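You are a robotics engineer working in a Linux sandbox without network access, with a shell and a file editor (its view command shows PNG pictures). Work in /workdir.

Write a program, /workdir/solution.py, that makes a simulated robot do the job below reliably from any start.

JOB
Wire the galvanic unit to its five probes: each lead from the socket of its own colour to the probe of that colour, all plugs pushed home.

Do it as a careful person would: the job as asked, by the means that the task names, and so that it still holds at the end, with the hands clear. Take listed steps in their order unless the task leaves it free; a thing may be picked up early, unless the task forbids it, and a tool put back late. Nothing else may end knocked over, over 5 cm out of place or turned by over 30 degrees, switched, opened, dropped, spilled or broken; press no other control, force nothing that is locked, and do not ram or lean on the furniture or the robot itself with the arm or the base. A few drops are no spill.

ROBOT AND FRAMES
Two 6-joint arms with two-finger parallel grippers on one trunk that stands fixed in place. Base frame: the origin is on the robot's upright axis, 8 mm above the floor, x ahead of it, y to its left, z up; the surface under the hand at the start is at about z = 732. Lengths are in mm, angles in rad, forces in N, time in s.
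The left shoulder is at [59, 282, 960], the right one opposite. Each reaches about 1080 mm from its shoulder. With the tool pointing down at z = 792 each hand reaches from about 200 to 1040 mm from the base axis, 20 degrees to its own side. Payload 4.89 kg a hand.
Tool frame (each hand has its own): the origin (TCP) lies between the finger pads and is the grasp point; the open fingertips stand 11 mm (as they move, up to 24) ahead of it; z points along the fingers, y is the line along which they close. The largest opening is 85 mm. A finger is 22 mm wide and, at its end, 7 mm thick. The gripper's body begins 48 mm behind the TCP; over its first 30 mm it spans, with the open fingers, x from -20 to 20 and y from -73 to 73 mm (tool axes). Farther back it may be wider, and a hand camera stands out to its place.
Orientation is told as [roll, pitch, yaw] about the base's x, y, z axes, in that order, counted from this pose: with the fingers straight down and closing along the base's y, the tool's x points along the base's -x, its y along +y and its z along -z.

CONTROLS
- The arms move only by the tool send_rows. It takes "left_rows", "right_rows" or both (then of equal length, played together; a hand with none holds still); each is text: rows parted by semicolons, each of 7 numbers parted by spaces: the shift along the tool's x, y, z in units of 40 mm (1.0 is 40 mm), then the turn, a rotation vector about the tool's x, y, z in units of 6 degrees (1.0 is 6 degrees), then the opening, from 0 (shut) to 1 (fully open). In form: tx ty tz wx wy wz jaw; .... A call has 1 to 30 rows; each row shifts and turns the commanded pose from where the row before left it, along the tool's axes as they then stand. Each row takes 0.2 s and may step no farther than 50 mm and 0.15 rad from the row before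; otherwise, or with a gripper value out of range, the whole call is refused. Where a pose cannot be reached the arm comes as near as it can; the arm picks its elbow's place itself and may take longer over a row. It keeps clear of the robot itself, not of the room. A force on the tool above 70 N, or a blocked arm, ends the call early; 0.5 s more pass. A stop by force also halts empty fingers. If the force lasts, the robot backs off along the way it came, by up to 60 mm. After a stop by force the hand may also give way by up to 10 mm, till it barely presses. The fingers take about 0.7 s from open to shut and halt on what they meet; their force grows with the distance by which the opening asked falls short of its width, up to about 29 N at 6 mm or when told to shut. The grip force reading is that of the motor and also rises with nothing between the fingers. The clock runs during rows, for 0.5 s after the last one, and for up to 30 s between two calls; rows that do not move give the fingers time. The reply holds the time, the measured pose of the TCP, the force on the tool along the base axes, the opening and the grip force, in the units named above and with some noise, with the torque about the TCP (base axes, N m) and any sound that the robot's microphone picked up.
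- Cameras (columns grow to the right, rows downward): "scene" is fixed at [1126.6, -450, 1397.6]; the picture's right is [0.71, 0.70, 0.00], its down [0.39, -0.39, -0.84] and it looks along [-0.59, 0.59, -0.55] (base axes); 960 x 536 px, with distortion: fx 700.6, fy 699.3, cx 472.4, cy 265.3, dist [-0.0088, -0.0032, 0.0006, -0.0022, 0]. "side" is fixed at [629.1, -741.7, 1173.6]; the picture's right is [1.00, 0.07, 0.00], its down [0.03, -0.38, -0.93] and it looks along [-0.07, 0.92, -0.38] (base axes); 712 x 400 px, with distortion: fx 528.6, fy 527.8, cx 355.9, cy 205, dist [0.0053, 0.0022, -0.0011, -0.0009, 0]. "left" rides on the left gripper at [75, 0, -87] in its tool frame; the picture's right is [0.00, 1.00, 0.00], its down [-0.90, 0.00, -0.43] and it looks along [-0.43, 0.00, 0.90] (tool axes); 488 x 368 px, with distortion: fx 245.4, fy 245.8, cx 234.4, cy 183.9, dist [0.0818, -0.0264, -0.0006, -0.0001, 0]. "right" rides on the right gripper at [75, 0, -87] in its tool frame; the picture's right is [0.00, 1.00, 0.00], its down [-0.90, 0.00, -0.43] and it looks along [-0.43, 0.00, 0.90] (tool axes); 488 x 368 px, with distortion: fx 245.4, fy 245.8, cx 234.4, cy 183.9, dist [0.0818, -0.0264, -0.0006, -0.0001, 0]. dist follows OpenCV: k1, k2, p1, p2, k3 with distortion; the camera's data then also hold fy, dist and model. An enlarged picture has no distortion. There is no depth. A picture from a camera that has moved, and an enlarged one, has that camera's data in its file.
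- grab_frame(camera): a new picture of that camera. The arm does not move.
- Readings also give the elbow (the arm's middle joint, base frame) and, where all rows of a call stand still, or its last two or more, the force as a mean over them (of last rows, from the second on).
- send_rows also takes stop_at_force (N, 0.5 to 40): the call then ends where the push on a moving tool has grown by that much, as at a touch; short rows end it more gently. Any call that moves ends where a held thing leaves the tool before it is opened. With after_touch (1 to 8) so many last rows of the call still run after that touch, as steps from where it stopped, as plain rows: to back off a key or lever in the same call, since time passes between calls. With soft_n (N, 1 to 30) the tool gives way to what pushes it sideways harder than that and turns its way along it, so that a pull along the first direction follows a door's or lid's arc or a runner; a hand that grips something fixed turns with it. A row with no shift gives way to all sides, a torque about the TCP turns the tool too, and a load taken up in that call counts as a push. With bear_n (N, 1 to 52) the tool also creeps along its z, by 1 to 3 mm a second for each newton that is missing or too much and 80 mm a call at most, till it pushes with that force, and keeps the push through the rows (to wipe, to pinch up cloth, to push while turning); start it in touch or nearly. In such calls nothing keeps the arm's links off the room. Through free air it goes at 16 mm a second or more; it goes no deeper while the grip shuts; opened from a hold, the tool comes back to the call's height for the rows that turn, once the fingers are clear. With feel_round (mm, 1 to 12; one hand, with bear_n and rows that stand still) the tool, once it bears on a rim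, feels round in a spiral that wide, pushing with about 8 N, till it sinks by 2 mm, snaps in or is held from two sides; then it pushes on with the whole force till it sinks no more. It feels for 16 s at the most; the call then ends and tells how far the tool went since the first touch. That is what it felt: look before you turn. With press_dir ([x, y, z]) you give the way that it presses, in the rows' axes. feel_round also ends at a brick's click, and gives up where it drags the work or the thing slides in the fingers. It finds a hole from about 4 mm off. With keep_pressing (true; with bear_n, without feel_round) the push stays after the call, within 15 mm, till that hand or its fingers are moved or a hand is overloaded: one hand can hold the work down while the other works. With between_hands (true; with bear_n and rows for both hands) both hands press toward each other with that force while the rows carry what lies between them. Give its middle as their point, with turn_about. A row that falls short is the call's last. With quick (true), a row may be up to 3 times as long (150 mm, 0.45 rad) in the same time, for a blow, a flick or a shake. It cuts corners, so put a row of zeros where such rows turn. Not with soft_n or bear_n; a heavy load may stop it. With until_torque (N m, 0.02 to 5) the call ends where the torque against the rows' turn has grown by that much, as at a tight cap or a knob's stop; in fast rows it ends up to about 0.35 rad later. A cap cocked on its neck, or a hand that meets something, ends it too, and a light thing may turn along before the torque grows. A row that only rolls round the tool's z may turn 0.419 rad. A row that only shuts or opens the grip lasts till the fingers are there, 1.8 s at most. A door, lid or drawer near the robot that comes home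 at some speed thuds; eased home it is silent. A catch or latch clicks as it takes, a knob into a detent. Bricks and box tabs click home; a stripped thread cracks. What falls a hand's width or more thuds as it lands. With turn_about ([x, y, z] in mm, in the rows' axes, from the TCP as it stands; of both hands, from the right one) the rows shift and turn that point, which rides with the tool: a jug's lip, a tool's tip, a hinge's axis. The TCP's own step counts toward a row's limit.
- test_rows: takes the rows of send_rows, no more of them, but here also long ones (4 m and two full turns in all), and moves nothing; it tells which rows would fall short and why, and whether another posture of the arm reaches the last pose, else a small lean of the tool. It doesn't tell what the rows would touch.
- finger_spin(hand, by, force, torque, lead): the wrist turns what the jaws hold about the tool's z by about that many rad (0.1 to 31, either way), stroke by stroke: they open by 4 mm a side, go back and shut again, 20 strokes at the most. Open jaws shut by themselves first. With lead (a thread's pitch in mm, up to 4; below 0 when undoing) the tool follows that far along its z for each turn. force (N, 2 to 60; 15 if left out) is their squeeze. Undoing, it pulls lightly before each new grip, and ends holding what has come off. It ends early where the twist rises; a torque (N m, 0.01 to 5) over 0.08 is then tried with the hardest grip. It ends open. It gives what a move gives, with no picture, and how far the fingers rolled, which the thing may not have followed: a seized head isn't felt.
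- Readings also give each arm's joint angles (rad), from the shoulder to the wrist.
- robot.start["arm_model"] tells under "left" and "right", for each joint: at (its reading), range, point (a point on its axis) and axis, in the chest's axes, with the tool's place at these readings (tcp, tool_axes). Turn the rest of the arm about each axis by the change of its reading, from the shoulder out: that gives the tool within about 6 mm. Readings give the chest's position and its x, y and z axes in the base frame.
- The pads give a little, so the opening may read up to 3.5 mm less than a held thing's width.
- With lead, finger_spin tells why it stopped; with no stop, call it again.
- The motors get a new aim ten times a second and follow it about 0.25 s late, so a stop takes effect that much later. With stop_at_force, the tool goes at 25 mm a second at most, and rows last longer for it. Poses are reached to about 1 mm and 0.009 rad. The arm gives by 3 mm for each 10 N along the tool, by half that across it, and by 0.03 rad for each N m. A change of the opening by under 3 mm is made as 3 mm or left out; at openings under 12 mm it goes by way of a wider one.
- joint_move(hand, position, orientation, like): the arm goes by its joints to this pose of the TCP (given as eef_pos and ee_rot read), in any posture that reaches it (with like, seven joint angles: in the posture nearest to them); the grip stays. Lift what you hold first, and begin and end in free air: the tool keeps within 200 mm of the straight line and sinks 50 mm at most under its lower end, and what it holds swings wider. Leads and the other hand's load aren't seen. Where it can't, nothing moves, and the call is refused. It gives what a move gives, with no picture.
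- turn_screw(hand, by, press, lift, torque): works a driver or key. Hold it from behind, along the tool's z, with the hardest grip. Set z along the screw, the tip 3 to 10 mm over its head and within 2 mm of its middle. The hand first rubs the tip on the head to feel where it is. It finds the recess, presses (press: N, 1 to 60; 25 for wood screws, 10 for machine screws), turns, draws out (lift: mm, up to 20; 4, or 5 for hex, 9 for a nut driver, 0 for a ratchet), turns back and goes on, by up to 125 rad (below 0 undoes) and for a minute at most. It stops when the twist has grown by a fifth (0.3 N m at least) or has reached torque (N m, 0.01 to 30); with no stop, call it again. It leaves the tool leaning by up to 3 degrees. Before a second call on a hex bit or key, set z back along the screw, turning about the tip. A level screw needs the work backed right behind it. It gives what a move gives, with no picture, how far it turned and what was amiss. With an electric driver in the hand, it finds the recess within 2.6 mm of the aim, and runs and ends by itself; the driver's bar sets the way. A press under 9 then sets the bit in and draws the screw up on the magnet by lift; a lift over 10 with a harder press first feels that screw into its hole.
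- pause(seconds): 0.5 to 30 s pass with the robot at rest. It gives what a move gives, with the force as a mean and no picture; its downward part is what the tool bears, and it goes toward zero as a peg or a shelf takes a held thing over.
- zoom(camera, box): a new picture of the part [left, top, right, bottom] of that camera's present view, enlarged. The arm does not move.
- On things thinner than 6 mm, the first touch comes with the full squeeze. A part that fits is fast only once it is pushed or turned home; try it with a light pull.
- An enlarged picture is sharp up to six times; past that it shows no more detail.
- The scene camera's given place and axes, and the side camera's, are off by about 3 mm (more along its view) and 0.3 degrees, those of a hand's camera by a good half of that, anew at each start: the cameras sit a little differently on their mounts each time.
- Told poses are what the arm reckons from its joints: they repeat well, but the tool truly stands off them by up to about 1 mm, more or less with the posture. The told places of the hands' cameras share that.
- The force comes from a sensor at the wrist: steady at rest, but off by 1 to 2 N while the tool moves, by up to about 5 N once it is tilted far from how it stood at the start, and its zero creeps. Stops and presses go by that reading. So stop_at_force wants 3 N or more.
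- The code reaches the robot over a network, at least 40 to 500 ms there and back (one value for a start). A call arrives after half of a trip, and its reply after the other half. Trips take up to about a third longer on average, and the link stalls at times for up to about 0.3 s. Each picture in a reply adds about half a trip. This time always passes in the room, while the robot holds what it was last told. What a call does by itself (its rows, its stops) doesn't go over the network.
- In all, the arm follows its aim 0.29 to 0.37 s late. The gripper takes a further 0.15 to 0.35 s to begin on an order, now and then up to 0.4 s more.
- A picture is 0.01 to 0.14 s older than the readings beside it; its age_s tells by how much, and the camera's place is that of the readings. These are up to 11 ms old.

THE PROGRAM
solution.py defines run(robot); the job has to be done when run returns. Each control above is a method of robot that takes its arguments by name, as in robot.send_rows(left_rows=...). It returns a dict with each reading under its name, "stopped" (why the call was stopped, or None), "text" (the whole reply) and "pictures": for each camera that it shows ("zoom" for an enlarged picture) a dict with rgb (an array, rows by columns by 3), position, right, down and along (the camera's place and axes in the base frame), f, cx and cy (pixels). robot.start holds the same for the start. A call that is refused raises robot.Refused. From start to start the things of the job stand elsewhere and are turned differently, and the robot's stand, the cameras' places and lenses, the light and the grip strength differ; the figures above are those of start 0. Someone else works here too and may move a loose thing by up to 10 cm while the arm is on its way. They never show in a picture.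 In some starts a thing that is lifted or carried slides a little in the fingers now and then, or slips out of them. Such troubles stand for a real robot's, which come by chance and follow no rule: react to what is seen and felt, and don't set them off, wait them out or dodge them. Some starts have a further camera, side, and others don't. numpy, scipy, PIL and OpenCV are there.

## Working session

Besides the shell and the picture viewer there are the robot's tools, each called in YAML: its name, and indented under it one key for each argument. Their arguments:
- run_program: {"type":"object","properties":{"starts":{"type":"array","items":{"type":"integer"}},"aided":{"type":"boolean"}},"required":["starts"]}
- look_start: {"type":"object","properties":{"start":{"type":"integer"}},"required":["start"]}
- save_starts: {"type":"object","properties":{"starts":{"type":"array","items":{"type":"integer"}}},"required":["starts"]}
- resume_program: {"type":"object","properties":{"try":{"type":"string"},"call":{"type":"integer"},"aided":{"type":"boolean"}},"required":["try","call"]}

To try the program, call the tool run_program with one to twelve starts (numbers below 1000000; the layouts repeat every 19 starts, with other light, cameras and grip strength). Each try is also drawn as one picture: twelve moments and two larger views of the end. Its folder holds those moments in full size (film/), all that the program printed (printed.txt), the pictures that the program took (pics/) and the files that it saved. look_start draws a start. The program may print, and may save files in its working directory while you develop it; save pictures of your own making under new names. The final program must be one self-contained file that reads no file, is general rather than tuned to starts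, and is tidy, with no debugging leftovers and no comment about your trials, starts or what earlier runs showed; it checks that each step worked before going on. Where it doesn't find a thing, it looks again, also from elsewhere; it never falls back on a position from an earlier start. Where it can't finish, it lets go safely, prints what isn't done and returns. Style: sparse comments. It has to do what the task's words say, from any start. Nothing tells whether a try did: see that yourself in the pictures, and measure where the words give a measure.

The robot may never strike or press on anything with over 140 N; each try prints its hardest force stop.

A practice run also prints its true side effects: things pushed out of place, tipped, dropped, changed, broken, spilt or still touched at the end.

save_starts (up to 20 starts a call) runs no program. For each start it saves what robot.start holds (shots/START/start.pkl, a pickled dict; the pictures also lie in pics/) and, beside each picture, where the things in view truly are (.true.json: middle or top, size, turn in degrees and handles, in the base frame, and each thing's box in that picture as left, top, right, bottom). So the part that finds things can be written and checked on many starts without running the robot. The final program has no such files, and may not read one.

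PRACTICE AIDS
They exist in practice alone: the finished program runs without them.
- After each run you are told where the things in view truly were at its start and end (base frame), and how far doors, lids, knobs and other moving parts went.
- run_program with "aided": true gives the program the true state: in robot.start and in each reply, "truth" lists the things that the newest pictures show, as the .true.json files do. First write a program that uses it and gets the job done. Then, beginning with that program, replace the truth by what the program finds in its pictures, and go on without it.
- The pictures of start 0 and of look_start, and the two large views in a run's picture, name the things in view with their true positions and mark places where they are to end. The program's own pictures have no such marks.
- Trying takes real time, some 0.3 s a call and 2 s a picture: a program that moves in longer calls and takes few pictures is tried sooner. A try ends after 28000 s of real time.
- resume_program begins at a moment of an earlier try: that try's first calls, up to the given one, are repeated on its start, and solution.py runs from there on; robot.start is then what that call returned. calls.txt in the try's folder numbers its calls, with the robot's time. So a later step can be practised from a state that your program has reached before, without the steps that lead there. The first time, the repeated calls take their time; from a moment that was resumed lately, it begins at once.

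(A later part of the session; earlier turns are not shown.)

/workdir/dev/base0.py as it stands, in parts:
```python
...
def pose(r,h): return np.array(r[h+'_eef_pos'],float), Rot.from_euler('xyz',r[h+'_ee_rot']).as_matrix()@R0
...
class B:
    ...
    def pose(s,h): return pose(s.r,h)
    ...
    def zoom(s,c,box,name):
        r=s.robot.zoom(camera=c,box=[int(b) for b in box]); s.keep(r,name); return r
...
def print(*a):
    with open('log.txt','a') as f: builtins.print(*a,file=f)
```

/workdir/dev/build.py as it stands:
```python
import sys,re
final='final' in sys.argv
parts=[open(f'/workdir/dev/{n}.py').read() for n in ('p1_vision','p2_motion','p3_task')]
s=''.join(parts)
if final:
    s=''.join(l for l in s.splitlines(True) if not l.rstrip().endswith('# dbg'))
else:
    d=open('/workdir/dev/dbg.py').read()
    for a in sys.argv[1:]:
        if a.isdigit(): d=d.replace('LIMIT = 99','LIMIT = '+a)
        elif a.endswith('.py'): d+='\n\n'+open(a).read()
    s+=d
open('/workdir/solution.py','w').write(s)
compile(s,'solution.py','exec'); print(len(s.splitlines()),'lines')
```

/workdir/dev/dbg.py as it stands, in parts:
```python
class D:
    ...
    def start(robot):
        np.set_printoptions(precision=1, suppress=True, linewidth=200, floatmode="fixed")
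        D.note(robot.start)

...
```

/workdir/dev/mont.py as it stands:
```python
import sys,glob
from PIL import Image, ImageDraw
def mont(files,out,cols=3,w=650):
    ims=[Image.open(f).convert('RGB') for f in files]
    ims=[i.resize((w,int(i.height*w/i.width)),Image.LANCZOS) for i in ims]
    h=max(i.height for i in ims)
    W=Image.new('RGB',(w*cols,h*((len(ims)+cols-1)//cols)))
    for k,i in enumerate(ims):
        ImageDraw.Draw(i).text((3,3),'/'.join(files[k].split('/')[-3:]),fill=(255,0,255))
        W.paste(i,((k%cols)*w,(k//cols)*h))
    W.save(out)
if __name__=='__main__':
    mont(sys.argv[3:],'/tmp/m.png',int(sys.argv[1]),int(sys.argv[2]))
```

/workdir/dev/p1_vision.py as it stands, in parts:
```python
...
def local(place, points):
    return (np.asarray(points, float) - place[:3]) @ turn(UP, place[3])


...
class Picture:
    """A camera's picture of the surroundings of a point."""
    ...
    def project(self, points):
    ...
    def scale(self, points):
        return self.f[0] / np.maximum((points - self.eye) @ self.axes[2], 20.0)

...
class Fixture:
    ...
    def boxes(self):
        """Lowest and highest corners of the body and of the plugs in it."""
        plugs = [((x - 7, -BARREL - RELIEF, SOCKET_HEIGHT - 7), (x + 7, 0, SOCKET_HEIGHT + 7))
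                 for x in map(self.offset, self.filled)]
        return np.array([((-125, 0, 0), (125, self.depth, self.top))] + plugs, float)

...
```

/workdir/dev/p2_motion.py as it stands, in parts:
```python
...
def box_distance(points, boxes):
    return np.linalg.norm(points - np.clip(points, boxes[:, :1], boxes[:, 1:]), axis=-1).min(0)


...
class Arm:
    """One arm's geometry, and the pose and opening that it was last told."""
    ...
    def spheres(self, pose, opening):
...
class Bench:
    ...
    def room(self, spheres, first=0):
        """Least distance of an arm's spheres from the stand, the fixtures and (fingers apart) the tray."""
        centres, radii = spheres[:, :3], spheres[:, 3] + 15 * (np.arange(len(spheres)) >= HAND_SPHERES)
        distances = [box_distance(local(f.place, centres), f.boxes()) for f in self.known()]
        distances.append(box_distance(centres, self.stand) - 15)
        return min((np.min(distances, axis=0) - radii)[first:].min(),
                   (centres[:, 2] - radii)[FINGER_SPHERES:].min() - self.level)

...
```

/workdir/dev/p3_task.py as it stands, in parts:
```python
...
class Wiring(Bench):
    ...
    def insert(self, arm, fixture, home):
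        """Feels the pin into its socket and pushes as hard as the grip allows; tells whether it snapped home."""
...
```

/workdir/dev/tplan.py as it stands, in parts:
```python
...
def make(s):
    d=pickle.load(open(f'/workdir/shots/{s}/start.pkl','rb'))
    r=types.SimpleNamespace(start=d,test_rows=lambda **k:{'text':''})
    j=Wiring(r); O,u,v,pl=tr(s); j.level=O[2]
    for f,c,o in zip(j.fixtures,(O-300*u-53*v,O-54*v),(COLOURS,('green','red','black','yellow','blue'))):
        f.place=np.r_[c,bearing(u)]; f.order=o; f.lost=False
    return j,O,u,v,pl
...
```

View /tmp/m.png

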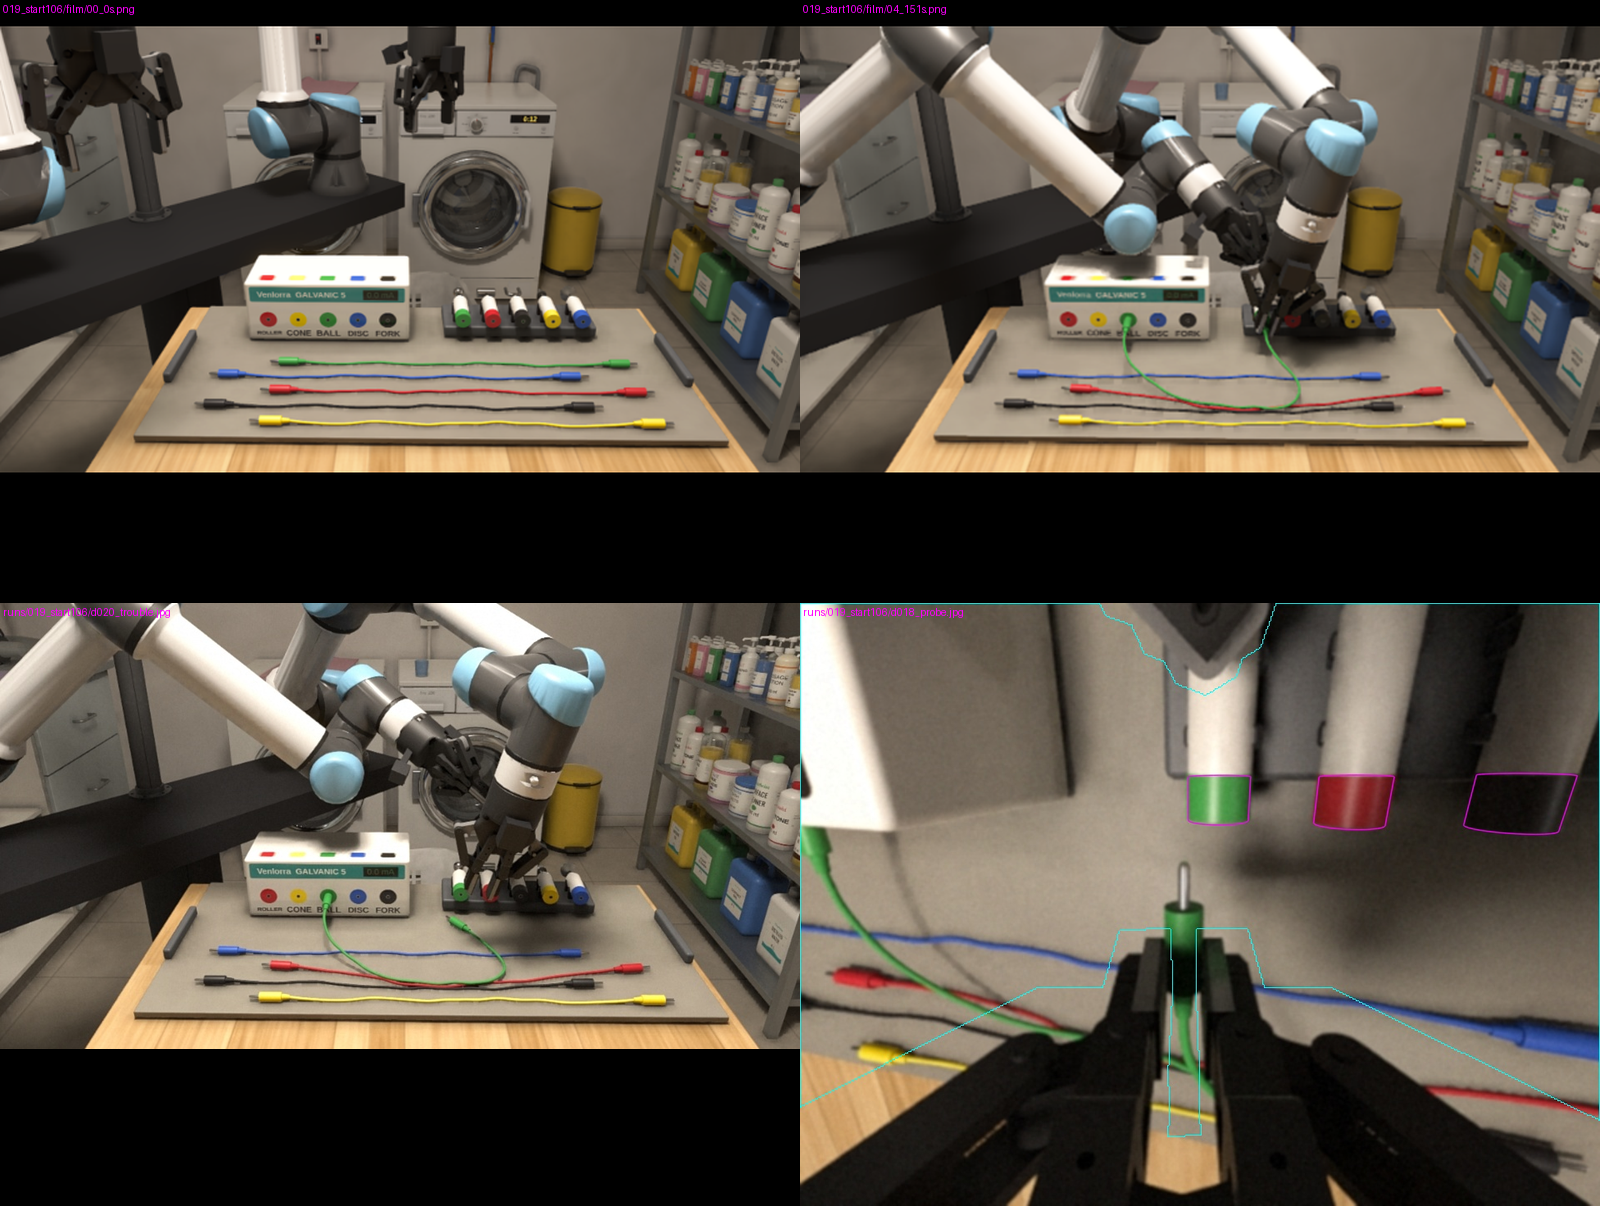

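```bash
cd /workdir; sed -n 1,4p runs/019_start106/calls.txt | cut -c1-200; grep -n " 1[12][0-9]\.[0-9]" runs/019_start106/calls.txt | cut -c1-160 | head -20; cat > solution.py <<'E'
import pickle
def run(robot):
    pickle.dump({k:v for k,v in robot.start.items() if k!='pictures'}, open('s.pkl','wb'))
    print(robot.start['text'])
    robot.zoom(camera='side', box=[200,80,440,280])
    robot.zoom(camera='scene', box=[240,130,640,400])
E
```

```text
1 0.1 s grab_frame
2 0.5 s grab_frame
3 0.9 s test_rows
4 3.6 s send_rows
74:74 111.7 s send_rows
75:75 111.8 s grab_frame
76:76 112.6 s test_rows
77:77 119.3 s send_rows
78:78 120.3 s send_rows
79:79 123.3 s send_rows
80:80 125.3 s send_rows
81:81 125.4 s grab_frame
82:82 125.9 s zoom
83:83 128.2 s send_rows
84:84 129.9 s send_rows
```

resume_program:
  try: "019_start106"
  call: 79

```text
start 106: the program ran to its end; ended at 124 s after 2 calls; force stops 0; side effects: galvanic unit is still touched; galvanic green lead b is still touched; picture: runs/020_start106/film.png
truly, at the start (base frame, mm): yellow lead middle [791.0, -37.0, 753.0]; yellow plug middle [611.0, -201.0, 756.0], turned -49.0 degrees; yellow plug middle [973.0, 126.0, 756.0], turned 133.0 degrees; black lead middle [710.0, -66.0, 753.0]; black plug middle [530.0, -231.0, 756.0], turned 155.0 degrees; black plug middle [892.0, 96.0, 756.0], turned -55.0 degrees; red lead middle [747.0, 12.0, 753.0]; red plug middle [568.0, -154.0, 756.0], turned 133.0 degrees; red plug middle [930.0, 173.0, 756.0], turned -49.0 degrees; blue lead middle [666.0, -17.0, 753.0]; blue plug middle [485.0, -181.0, 756.0], turned -49.0 degrees; blue plug middle [847.0, 146.0, 756.0], turned 133.0 degrees; green lead middle [703.0, 61.0, 753.0];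 green plug middle [523.0, -104.0, 756.0], turned 155.0 degrees; green plug middle [885.0, 223.0, 756.0], turned -55.0 degrees; galvanic unit middle [486.0, 17.0, 802.0], turned 42.0 degrees
truly, at the end (base frame, mm): yellow lead middle [791.0, -37.0, 753.0]; yellow plug middle [611.0, -201.0, 756.0], turned -49.0 degrees; yellow plug middle [973.0, 126.0, 756.0], turned 133.0 degrees; black lead middle [710.0, -67.0, 753.0]; black plug middle [530.0, -231.0, 756.0], turned 136.0 degrees; black plug middle [892.0, 96.0, 756.0], turned -57.0 degrees; red lead middle [755.0, 0.0, 753.0]; red plug middle [567.0, -153.0, 756.0], turned 139.0 degrees; red plug middle [927.0, 172.0, 756.0], turned -54.0 degrees; blue lead middle [666.0, -17.0, 753.0]; blue plug middle [486.0, -182.0, 756.0], turned -84.0 degrees; blue plug middle [848.0, 145.0, 756.0], turned 156.0 degrees; green lead middle [701.0, -21.0, 780.0]; green plug middle [530.0, -31.0, 790.0], turned -140.0 degrees; green plug middle [696.0, 94.0, 836.0], turned 42.0 degrees; probe holder middle [708.0, 219.0, 777.0], turned 42.0 degrees
clock: 123.3
left_eef_pos: [707.5, 89.1, 855.0]
left_ee_rot: [-0.269, 0.084, -0.861]
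left_ft_force: [0.6, -0.8, 0.3]
left_ft_torque: [0.11, 0.1, -0.04]
left_opening: 12.0
left_gripper_force: 30.8
left_joint angles: [0.23, 0.785, 0.0, 1.18, 1.738, 1.403, -0.639]
left_elbow: [351.0, 345.0, 1260.8]
right_eef_pos: [628.9, 158.7, 825.7]
right_ee_rot: [-0.869, -0.012, 1.519]
right_ft_force: [-1.1, 0.5, 1.3]
right_ft_torque: [-0.06, 0.09, -0.09]
right_opening: 0.0
right_gripper_force: 24.8
right_joint angles: [0.799, 0.946, 0.0, 1.452, 3.067, 2.178, -0.93]
right_elbow: [295.9, -168.0, 1208.0]
right joints allow a turn about the tool's z of: [3.84, -2.094]
the right forearm leant on something, up to 78 N
chest position: [-0.2, -0.1, 959.8]
chest axes: [[1.0, 0.0001, 0.0003], [-0.0001, 1.0, 0.0001], [-0.0003, -0.0001, 1.0]]
hardest press of base, trunk or arm so far: 77 N
stops so far: 1
stopped in row 11 (right hand): the arm was blocked (forearm on something outside); the commanded pose is now the measured one
```

```bash
cd /workdir; python3 dev/build.py; ls runs/020_start106/pics; cat > /tmp/t2.py <<'E'
import sys,json,glob; sys.path.insert(0,'/workdir/dev')
from tplan import *
from PIL import Image
D.log=lambda *a:None
j,O,u,v,pl=make(11)
s=pickle.load(open('/workdir/runs/020_start106/s.pkl','rb'))
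box,hol=j.fixtures
b=Arm('right',s)
S=b.spheres(b.pose,0)
print(j.room(S,12), np.degrees(np.arccos(-b.pose[1][2,2])))
for k,x in enumerate(S):
    if 28<=k<50: print(k,x,local(box.place,x[:3]), box_distance(local(box.place,x[None,:3]),box.boxes())-x[3])
n=0
for f in sorted(glob.glob('/workdir/runs/020_start106/pics/*zoom.json')):
    d=json.load(open(f)); print(d.keys()); 
    d=d.get('camera',d) if isinstance(d.get('camera'),dict) else d
    d['rgb']=np.array(Image.open(f[:-4]+'png').convert('RGB'))
    p=Picture(d,S[0,:3]); im=d['rgb'][...,::-1].copy()
    cv2.imwrite('/tmp/o%d.png'%n,im); n+=1
    for x in S[28:]:
        c=p.project(x[:3]); cv2.circle(im,(int(c[0]),int(c[1])),int(x[3]*p.scale(x[:3])),(255,0,255),1)
    cv2.imwrite('/tmp/o%d.png'%n,im); n+=1
E
python3 /tmp/t2.py; python3 dev/mont.py 2 800 /tmp/o[0-3].png
```

```text
1592 lines
099_zoom.json
099_zoom.png
100_zoom.json
100_zoom.png
4.314935145733671 49.79351964118247
28 [577.  160.9 869.6  22. ] [163.9  98.2 119.9] [20.4]
29 [550.   81.9 888.   23. ] [ 90.9  57.8 138.3] [12.3]
30 [538.5 110.4 899.3  16. ] [101.4  86.6 149.6] [30.6]
31 [554.6 199.8 890.7  24. ] [173.3 142.2 141. ] [47.3]
32 [543.4 162.3 898.   41. ] [139.9 121.8 148.3] [9.2]
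33 [518.3 163.3 919.3  41. ] [121.9 139.4 169.6] [33.5]
34 [491.5 164.4 941.9  41. ] [102.8 158.1 192.2] [62.3]
35 [464.8 165.5 964.5  41. ] [ 83.7 176.9 214.8] [91.4]
36 [432.  166.9 992.3  47. ] [ 60.3 199.9 242.6] [121.2]
37 [455.1 177.6 994.4  47. ] [ 84.6 192.4 244.7] [118.9]
38 [435.3 157.3 971.9  47. ] [ 56.2 190.5 222.2] [99.2]
39 [415.4 136.9 949.5  47. ] [ 27.8 188.7 199.8] [80.3]
40 [395.6 116.5 927.   47. ] [ -0.5 186.9 177.3] [62.8]
41 [375.7  96.1 904.5  47. ] [-28.9 185.1 154.8] [47.6]
42 [389.4 110.2 920.   47. ] [ -9.4 186.3 170.3] [57.8]
43 [417.9  82.4 920.   47. ] [ -6.8 146.7 170.3] [31.6]
44 [446.3  54.7 920.   47. ] [ -4.3 107.  170.3] [20.3]
45 [474.8  27.  920.   47. ] [ -1.7  67.3 170.3] [20.3]
46 [503.3  -0.8 920.   47. ] [  0.8  27.7 170.3] [20.3]
47 [485.4  16.7 920.   48. ] [ -0.8  52.6 170.3] [19.3]
48 [464.8  -4.4 952.1  48. ] [-30.2  50.7 202.4] [51.4]
49 [444.2 -25.5 984.1  48. ] [-59.6  48.8 234.4] [83.4]
dict_keys(['position', 'right', 'down', 'along', 'f', 'cx', 'cy', 'age_s'])
dict_keys(['position', 'right', 'down', 'along', 'f', 'cx', 'cy', 'age_s'])
```

View /tmp/m.png

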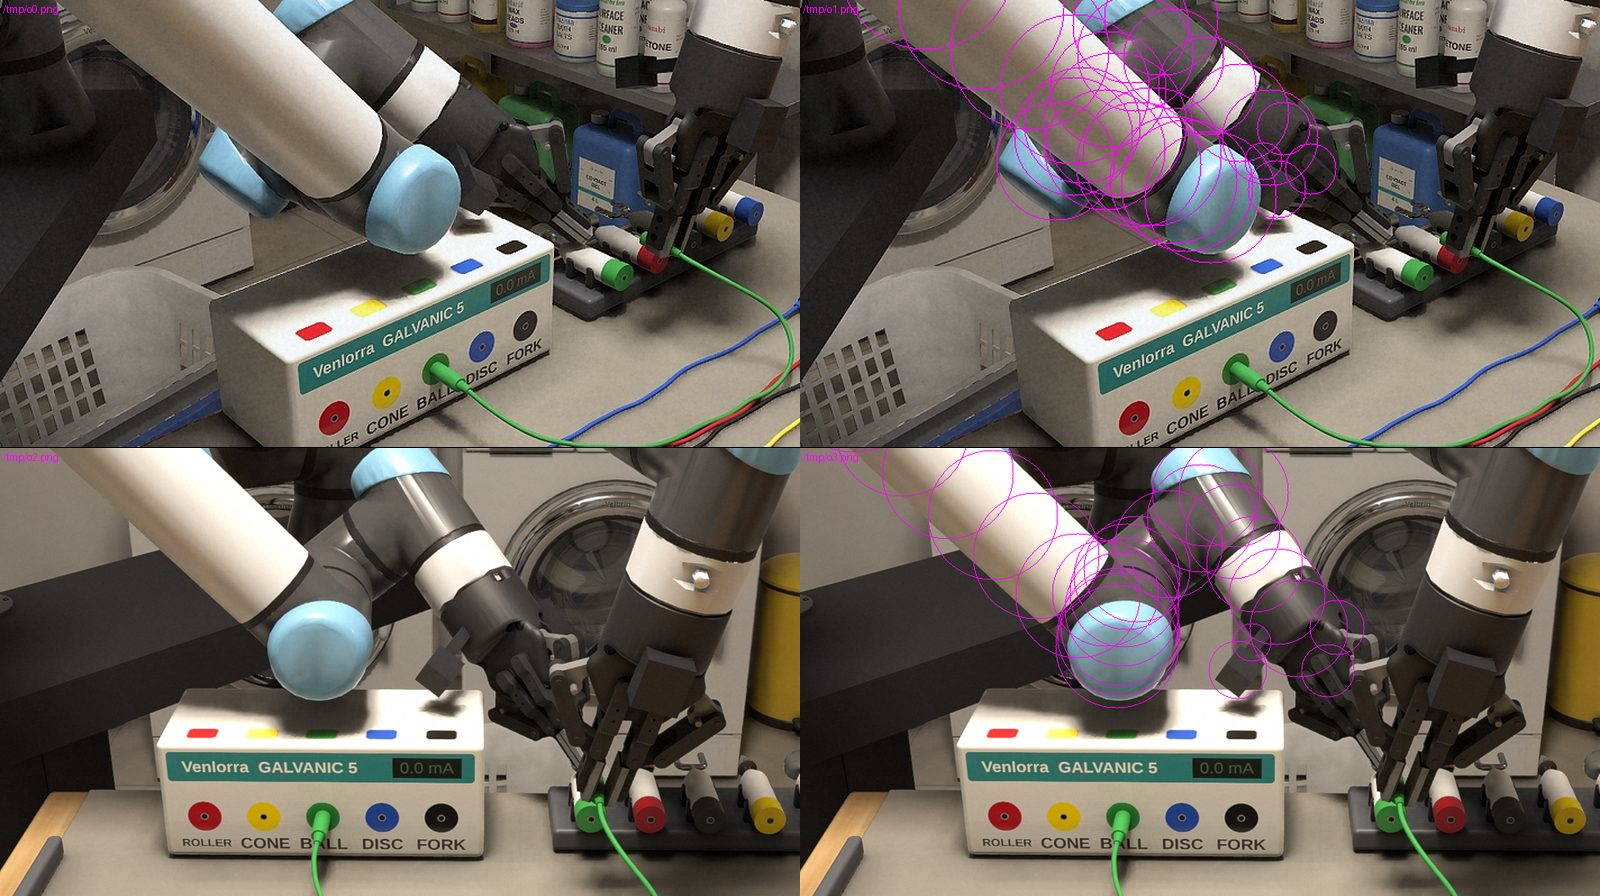

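```bash
cd /workdir; grep -c "blocked" runs/*/log.txt | grep -v ":0"; grep -h -o "the arm was blocked ([^)]*)" runs/*/log.txt | sort | uniq -c;  grep -c "leant" runs/*/log.txt | grep -v ":0"; grep -h " P \[" runs/01[0-9]*/log.txt | python3 -c "
import sys,re
import numpy as np
z=[float(re.findall(r'\[([-\d. ]+)\]',l)[2].split()[2]) for l in sys.stdin]
print(np.histogram(z,bins=[-20,0,5,10,15,20,25,30,35,40,45,50,60,80]))"; python3 dev/tplan.py $(seq 0 18) > /tmp/plan_before.txt; cat /tmp/plan_before.txt
```

```text
runs/008_start8/log.txt:1
runs/019_start106/log.txt:17
     12 the arm was blocked (forearm on something outside)
      6 the arm was blocked (hand on the other arm)
runs/008_start3/log.txt:2
runs/008_start8/log.txt:14
runs/019_start106/log.txt:38
(array([   9,   35,    0,    0,    0,    0,    0,    0,  805,  986, 1459,
         30,    0]), array([-20,   0,   5,  10,  15,  20,  25,  30,  35,  40,  45,  50,  60,
        80]))
 0  greu:R5,0,l22,x-1 grep:L20,0,l37,x0 bluu:R5,0,l22,x-1 blup:L15,0,l43,x0 redu:R-5,0,l22,x1 redp:L20,0,l37,x0 blau:R5,0,l22,x-1 blap:L15,0,l43,x0 yelu:R5,0,l22,x-1 yelp:L15,0,l43,x0 max2.4
 1  greu:R5,0,l22,x-1 grep:L20,0,l37,x0 bluu:R5,0,l22,x-1 blup:L15,0,l43,x0 redu:R-5,0,l22,x1 redp:L20,0,l37,x0 blau:R5,0,l22,x-1 blap:L15,0,l43,x0 yelu:R5,0,l22,x-1 yelp:L15,0,l43,x0 max2.3
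 2  greu:R-15,0,l30,x1 grep:L-15,0,l43,x0 bluu:R-10,0,l37,x1 blup:L0,0,l30,x-1 redu:R5,0,l55,x2 redp:L-15,1,l43,x0 blau:R-25,0,l30,x0 blap:L0,0,l30,x-1 yelu:R-5,0,l49,x1 yelp:L0,0,l30,x-1 max4.9
 3  greu:R5,0,l22,x-1 grep:L20,0,l37,x0 bluu:R5,0,l22,x-1 blup:L15,0,l43,x0 redu:R-5,0,l22,x1 redp:L20,0,l37,x0 blau:R5,0,l22,x-1 blap:L15,0,l43,x0 yelu:R5,0,l22,x-1 yelp:L15,0,l43,x0 max2.3
 4  greu:R5,0,l22,x-1 grep:L20,0,l37,x0 bluu:R5,0,l22,x-1 blup:L10,0,l30,x-1 redu:R-5,0,l22,x1 redp:L20,0,l37,x0 blau:R5,0,l22,x-1 blap:L15,0,l43,x0 yelu:R5,0,l22,x-1 yelp:L15,0,l43,x0 max2.5
 5  greu:R5,0,l22,x-1 grep:L20,0,l37,x0 bluu:R5,0,l22,x-1 blup:L15,0,l43,x0 redu:R-5,0,l22,x1 redp:L20,0,l37,x0 blau:R5,0,l22,x-1 blap:L15,0,l43,x0 yelu:R5,0,l22,x-1 yelp:L15,0,l43,x0 max2.3
 6  greu:R5,0,l22,x-1 grep:L20,0,l37,x0 bluu:R5,0,l22,x-1 blup:L15,0,l43,x0 redu:R-5,0,l22,x1 redp:L20,0,l37,x0 blau:R5,0,l22,x-1 blap:L15,0,l43,x0 yelu:R5,0,l22,x-1 yelp:L15,0,l43,x0 max2.7
 7  greu:R5,0,l22,x-1 grep:L20,0,l37,x0 bluu:R5,0,l22,x-1 blup:L15,0,l43,x0 redu:R-5,0,l22,x1 redp:L20,0,l37,x0 blau:R5,0,l22,x-1 blap:L15,0,l43,x0 yelu:R5,0,l22,x-1 yelp:L15,0,l43,x0 max2.5
 8  greu:R5,0,l22,x-1 grep:L20,0,l37,x0 bluu:R5,0,l22,x-1 blup:L0,0,l43,x-1 redu:R-5,0,l22,x1 redp:L20,0,l37,x0 blau:R5,0,l22,x-1 blap:L15,0,l43,x0 yelu:R5,0,l22,x-1 yelp:L10,0,l30,x-1 max2.6
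 9  greu:L5,0,l30,x-1 grep:L30,0,l37,x0 bluu:L10,0,l22,x-1 blup:L0,0,l43,x-3 redu:L25,0,l22,x0 redp:L20,0,l43,x0 blau:L10,0,l30,x-1 blap:L0,0,l43,x-1 yelu:L5,0,l22,x-1 yelp:L0,0,l43,x-2 max11.6
10  greu:R5,0,l22,x-1 grep:L20,0,l37,x0 bluu:R5,0,l22,x-1 blup:L10,0,l30,x-1 redu:R-5,0,l22,x1 redp:L20,0,l37,x0 blau:R5,0,l22,x-1 blap:L15,0,l43,x0 yelu:R5,0,l22,x-1 yelp:L15,0,l43,x0 max2.6
11  greu:R5,0,l22,x-1 grep:L20,0,l37,x0 bluu:R5,0,l22,x-1 blup:L15,0,l43,x0 redu:R-5,0,l22,x1 redp:L20,0,l37,x0 blau:R5,0,l22,x-1 blap:L15,0,l43,x0 yelu:R5,0,l22,x-1 yelp:L15,0,l43,x0 max2.5
12  greu:R5,0,l22,x-1 grep:L20,0,l37,x0 bluu:R5,0,l22,x-1 blup:L0,0,l37,x-1 redu:R-5,0,l22,x1 redp:L20,0,l37,x0 blau:R5,0,l22,x-1 blap:L15,0,l43,x0 yelu:R5,0,l22,x-1 yelp:L0,0,l37,x-1 max2.3
13  greu:R5,0,l22,x-1 grep:L20,0,l37,x0 bluu:R5,0,l22,x-1 blup:L15,0,l43,x0 redu:R-5,0,l22,x1 redp:L20,0,l37,x0 blau:R5,0,l22,x-1 blap:L15,0,l43,x0 yelu:R5,0,l22,x-1 yelp:L15,0,l43,x0 max2.4
14  greu:R5,0,l22,x-1 grep:L20,0,l37,x0 bluu:R5,0,l22,x-1 blup:L0,0,l43,x-1 redu:R-5,0,l22,x1 redp:L20,0,l37,x0 blau:R5,0,l22,x-1 blap:L15,0,l43,x0 yelu:R5,0,l22,x-1 yelp:L0,0,l37,x-1 max2.5
15  greu:R5,0,l22,x-1 grep:L20,0,l37,x0 bluu:R5,0,l22,x-1 blup:L5,0,l37,x-1 redu:R-5,0,l22,x1 redp:L20,0,l37,x0 blau:R5,0,l22,x-1 blap:L15,0,l43,x0 yelu:R5,0,l22,x-1 yelp:L15,0,l43,x0 max2.4
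16  greu:R5,0,l22,x-1 grep:L20,0,l37,x0 bluu:R5,0,l22,x-1 blup:L0,0,l37,x-1 redu:R-5,0,l22,x1 redp:L20,0,l37,x0 blau:R5,0,l22,x-1 blap:L15,0,l43,x0 yelu:R5,0,l22,x-1 yelp:L15,0,l43,x0 max2.4
17  greu:R5,0,l22,x-1 grep:L20,0,l37,x0 bluu:R5,0,l22,x-1 blup:L5,0,l37,x-1 redu:R-5,0,l22,x1 redp:L20,0,l37,x0 blau:R5,0,l22,x-1 blap:L15,0,l43,x0 yelu:R5,0,l22,x-1 yelp:L15,0,l43,x0 max2.4
18  greu:R5,0,l22,x-1 grep:L20,0,l37,x0 bluu:R5,0,l22,x-1 blup:L10,0,l30,x-1 redu:R-5,0,l22,x1 redp:L20,0,l37,x0 blau:R5,0,l22,x-1 blap:L15,0,l43,x0 yelu:R5,0,l22,x-1 yelp:L15,0,l43,x0 max2.5
```

```bash
cd /workdir; sed -n 262,296p dev/p3_task.py; python3 dev/summ.py runs/019_start*; grep -h "dip" runs/01[89]*/log.txt | head -150 | awk '{print $NF}' | tr '\n' ' '
```

```text
    def staging_pose(self, arm, worker, plug, grasp, fixture):
        """Where `arm` is to lay the plug down, so that `worker` can take it and push it home."""
        taken, length = self.obstacles(plug.colour), grid(np.arange(-GRIP_BACK - 6, 9, 6), [0], [0])
        options = [(spot, np.radians(angle)) for spot in self.staging_spots(fixture, PLUG_RADIUS)
                   for angle in signed((0, 30, 60, 90, 135, 180)) if norm(spot - plug.place[:3]) > 12]
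        margins = [taken.query(placed(np.r_[spot, plug.place[3] + angle], length), k=[4])[0].min() for spot, angle in options]
        costs = [norm(spot - placed(plug.place, (20, 0, 0))) + 100 * abs(angle) + 1.5 * max(29 - margin, 0) ** 2
                 for (spot, angle), margin in zip(options, margins)]
        plugging = worker.twist(self.home_pose(usual_hold(worker, plug.colour), fixture, 0))
        for spot, angle in (options[k] for k in np.argsort(costs)):
            place = np.r_[spot, plug.place[3] + angle]
            pose = spot + turn(UP, angle) @ (grasp.pose[0] - plug.place[:3]), turn(UP, angle) @ grasp.pose[1]
            later = (self.grasp_at(placed(place, (-GRIP_BACK, 0, 0)), place[3], tilt, 0) for tilt in (0, 8))
            if (all(cord_needed(anchor, place) < CORD - 25 for anchor in self.anchors(plug.colour))
                    and abs(arm.twist(pose) - arm.twist(grasp.pose)) < abs(angle) + 1
                    and any(self.can_grasp(worker, g.pose, 14) and abs(worker.twist(g.pose) - plugging) < 3 for g in later)
                    and self.can_grasp(arm, pose, 4)):
                return pose
        raise Setback(f"there is no free place for the {plug.colour} plug")

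    def cord_grasps(self, colour, near):
        """Arms and poses that pinch a free stretch of the cord, the nearest to a point first."""
        points, taken = self.cords[colour], self.obstacles(colour)
        for point in sorted(points[::3], key=lambda p: norm(p - near)):
            stretch = points[np.linalg.norm(points - point, axis=1) < 20]
            if len(stretch) < 20 or taken.query(point, k=[4])[0][0] < 20:
                continue
            _, spread, axes = np.linalg.svd(stretch - stretch.mean(0), full_matrices=False)
            if spread[1] > 0.16 * spread[0]:
                continue
            for arm, flip in itertools.product(self.by_distance(point), (0, np.pi)):
                pose = self.grasp_at(stretch.mean(0), bearing(axes[0]) + flip, 0, 0).pose
                if self.can_grasp(arm, pose, 7):
                    yield arm, pose

019_start101  |17 greUr F14 |86 grePl F19/no B F34 |181 bluPl F15 |252 bluUr F11 |316 redUr F11 |381 redPl F12 |442 blaPl F15 |512 blaUr <d057 t5 s0.32 [-2.0 -0.6  4.2] dip-2> t3 F22/no B F14 |595 yelUr F14 |662 yelPl <d071 t5 s0.30 [ 1.0  1.1 -3.7] dip0> F12 SEAT 0.2 0.2 0.2 0.2 0.2 SEAT 0.1 -0.1 0.1 -0.1 0.1
019_start102  |20 greUr F15 |86 grePl F17 |160 bluPl F12 |227 bluUr <d029 t5 s0.37 [ 3.7 -0.2  0.8] dip18> !!blue plug lies aslant and needs another  |245 bluUr !!blue plug lies aslant and needs another  |261 bluUr t6 F11 |325 redUr F9 |392 redPl F15 |455 blaPl F15 |524 blaUr <d067 t5 s0.34 [0.2 0.1 4.0] dip19> !!black plug lies aslant and needs another |541 blaUr <d072 t5 s0.26 [-3.4  0.1  6.4] dip6> !!black plug lies aslant and needs another |557 blaUr <d077 t5 s0.28 [-2.8 -0.2  4.6] dip-2> !!black plug lies aslant and needs another |572 blaUr edges0.75 <d082 t5 s0.33 [ 0.1 -0.0  4.5] dip18> !!black plug lies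 aslant and needs another |588 blaUr <d087 t5 s0.28 [-4.1 -0.3  6.8] dip-4> !!black plug lies aslant and needs another
019_start103  |22 greUr F18 |89 grePl F15 |163 bluPl F19/no B F21 |250 bluUr F18 |318 redUr F11 |388 redPl F20/no B F15 |469 blaPl t10 <d051 t10 s0.40 [ 0.4 -0.1  3.9] dip-0> t10 F21/no B F18 |561 blaUr F11 |630 yelUr F10 |698 yelPl fetch left back 14 tilt 40 by [-39.8 43.7 0.0] 0.00 |735 yelPl t10 <d079 t10 s0.37 [ 0.5 -0.5  0.9] dip-3> F21/no B TEXT(left left hand out of reach, approached as far as ) F19 SEAT 0.4 0.4 0.3 0.3 0.2 SEAT -0.1 0.2 0.3 0.2 0.3
019_start104  |16 greUr F11 |80 grePl F17 |152 bluPl F19/no B F24 |237 bluUr F20/no B F14 |316 redUr F18 |384 redPl F14 |446 blaPl F15 |513 blaUr <d057 t5 s0.30 [ 2.1 -0.4 -1.9] dip-7> !!black plug lies aslant and needs another |530 blaUr t4 <d062 t4 s0.38 [ 1.0 -1.1  3.3] dip13> !!black plug lies aslant and needs another |545 blaUr <d067 t5 s0.23 [-4.9 -0.6  5.2] dip-3> !!black plug lies aslant and needs another |560 blaUr t4 <d072 t4 s0.32 [-0.4 -0.9  4.1] dip6> !!black plug lies aslant and needs another |574 blaUr <d077 t5 s0.30 [ 3.3 -0.7  5.2] dip14> !!black plug lies aslant and needs another |590 blaUr <d082 t5 s0.25 [-3.7 -1.3  5.6] dip-3> !!black plug lies aslant and needs another |605 blaUr <d087 t5 s0.32 [ 0.7 -1.2  4.2] dip14> !!black plug lies aslant and needs another
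019_start105  |24 greUr F12 |90 grePl F15 |166 bluPl F16 |239 bluUr F18 |307 redUr F13 |374 redPl F16 |441 blaPl F12 |512 blaUr <d057 t5 s0.31 [1.1 0.4 3.3] dip20> !!black plug lies aslant and needs another |531 blaUr <d062 t5 s0.23 [-3.6  0.3  5.0] dip-2> !!black plug lies aslant and needs another |547 blaUr <d067 t5 s0.36 [1.1 0.5 2.7] dip17> !!black plug lies aslant and needs another |563 blaUr <d072 t5 s0.25 [-3.1  0.3  4.9] dip-4> !!black plug lies aslant and needs another |580 blaUr <d077 t5 s0.35 [1.2 0.4 2.7] dip16> !!black plug lies aslant and needs another |597 blaUr <d082 t5 s0.24 [-2.9  0.4  4.4] dip-3> !!black plug lies aslant and needs another |614 blaUr <d087 t5 s0.36 [1.3 0.3 2.4] dip17> !!black plug lies aslant and needs another
019_start106  |19 greUr <d012 t5 s0.38 [ 0.1 -1.7  4.0] dip-1> F11 |84 grePl TEXT(right the right forearm leant on something, up to ) TEXT(right the right forearm leant on something, up to ) F9/no(d98.9) B F-0/no(d5.2) B TEXT(left the right forearm leant on something, up to 1) TEXT(right the right forearm leant on something, up to ) F0/no(d1.5) !!plug did not stay in its socket |206 grePl t10 F21/no B F29 |298 bluPl F14 |368 bluUr <d044 t5 s0.37 [ 0.5 -1.5  3.8] dip-0> F22/no B F21 |450 redUr F17 |520 redPl F17 |584 blaPl F16 |656 blaUr <d069 t5 s0.28 [-2.1 -1.5  5.5] dip-1> F16 |723 yelUr t6 F21/no B F19 |808 yelPl <d083 t5 s0.31 [ 1.5 -0.6 -3.9] dip0> F9 SEAT 0.4 0.5 0.5 0.5 0.4 SEAT 0.0 0.0 0.3 0.3 0.4
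019_start107  |23 greUr F16 |104 grePl F14 |191 bluPl F17 |273 bluUr F9 |351 redUr F8 |432 redPl F11 |509 blaPl fetch left back 14 tilt 30 by [44.5 57.5 0.0] 30.00 |554 blaPl t15 <d055 t15 s0.37 [0.6 0.0 6.1] dip8> !!black plug lies aslant and needs another |574 blaPl t15 <d060 t15 s0.33 [-3.1  0.5  6.4] dip-2> !!black plug lies aslant and needs another |595 blaPl t10 <d066 t10 s0.34 [-1.9 -0.1  6.0] dip-1> t12 <d069 t12 s0.34 [-1.1  0.4  4.1] dip-0> F23/no B F20 |697 blaUr t3 <d076 t3 s0.32 [ 0.6 -0.6 -1.4] dip3> F20/no B F12(d6.4) |794 yelUr F12 |875 yelPl fetch left back 14 tilt 30 by [26.9 79.8 -0.0] 30.00 |918 yelPl t10 <d091 t10 s0.32 [ 0.2  0.8 -1.4] dip5> t14 F13 SEAT 0.2 0.2 0.2 0.2 0.1 SEAT 0.5 0.4 0.6 0.3 0.5
019_start108  |18 greUr F19/no B F21 |99 grePl F21/no B F21 |183 bluPl F15 |251 bluUr F9 |311 redUr F9 |375 redPl F10 |435 blaPl F14 |498 blaUr <d058 t5 s0.22 [357.3  -0.2  35.5] dip-70> !!black plug lies aslant and needs another |516 blaUr fetch right back 14 tilt 0 by [-8.3 9.9 -0.0] 0.00 |543 blaUr F21/no B F22 |623 yelUr F19/no B F18 |702 yelPl <d080 t5 s0.31 [ 1.2  0.2 -3.9] dip0> F19/no B F22 SEAT 0.1 0.1 0.2 0.2 0.2 SEAT 0.3 0.1 0.6 0.4 0.6
019_start109  |32 greUl F15 |100 grePl F10 |178 bluPl F11 |256 bluUl F21/no B F22 |351 redUl <d037 t5 s0.34 [ 4.0 -0.7 -0.7] dip19> !!red plug lies aslant and needs another g |381 redUl <d042 t5 s0.24 [-2.3 -0.4  2.0] dip-3> !!red plug lies aslant and needs another g |404 redUl <d047 t5 s0.35 [ 3.3 -0.4 -0.9] dip16> !!red plug lies aslant and needs another g |428 redUl !!red plug lies aslant and needs another g |450 redUl <d057 t5 s0.34 [ 4.2 -0.4 -1.9] dip16> !!red plug lies aslant and needs another g |474 redUl !!red plug lies aslant and needs another g |496 redUl <d067 t5 s0.33 [ 4.7 -0.5 -3.3] dip19> !!red plug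 lies aslant and needs another g
019_start110  |20 greUr <d008 t5 s0.35 [ 3.6 -1.1 -1.1] dip19> !!green plug lies aslant and needs another |38 greUr !!green plug lies aslant and needs another |54 greUr <d018 t5 s0.35 [ 4.1 -1.0 -1.2] dip19> !!green plug lies aslant and needs another |71 greUr <d023 t5 s0.23 [-2.5 -0.9  0.8] dip-3> !!green plug lies aslant and needs another |87 greUr <d028 t5 s0.34 [ 3.0 -0.9 -0.8] dip16> !!green plug lies aslant and needs another |103 greUr !!green plug lies aslant and needs another |120 greUr <d038 t5 s0.32 [ 3.4 -0.8 -2.8] dip18> !!green plug lies aslant and needs another
dip18 dip19 dip0 dip0 dip-1 dip-0 dip-0 dip-1 dip-0 dip-1 dip-0 dip-1 dip-1 dip-1 dip-0 dip-1 dip-0 dip-2 dip2 dip1 dip-1 dip0 dip0 dip-0 dip0 dip-0 dip-1 dip0 dip1 dip18 dip-2 dip0 dip0 dip-0 dip-2 dip-1 dip0 dip-1 dip1 dip19 dip6 dip-2 dip18 dip-4 dip-1 dip0 dip0 dip0 dip-1 dip0 dip0 dip-0 dip-1 dip-0 dip-1 dip1 dip-0 dip-0 dip-1 dip-0 dip-0 dip-1 dip1 dip-3 dip0 dip0 dip-0 dip-0 dip-1 dip-0 dip-0 dip-0 dip-0 dip-0 dip-0 dip-0 dip-1 dip0 dip-7 dip13 dip-3 dip6 dip14 dip-3 dip14 dip-0 dip-0 dip-0 dip-0 dip-0 dip-0 dip-1 dip-1 dip-0 dip-1 dip-1 dip-0 dip-1 dip1 dip20 dip-2 dip17 dip-4 dip16 dip-3 dip17 dip-1 dip-1 dip-1 dip-0 dip0 dip0 dip-1 dip-0 dip-1 dip-0 dip-0 dip-0 dip-1 dip-0 dip-1 dip0 dip-1 dip-1 dip2 dip-2 dip0 dip0 dip-0 dip0 dip-0 dip-0 dip-0 dip-0 dip-0 dip-0 dip-0 dip-0 dip-1 dip-1 dip8 dip-2 dip-1 dip-0 dip-2 dip3 dip1 dip-0 dip5 dip0 
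```

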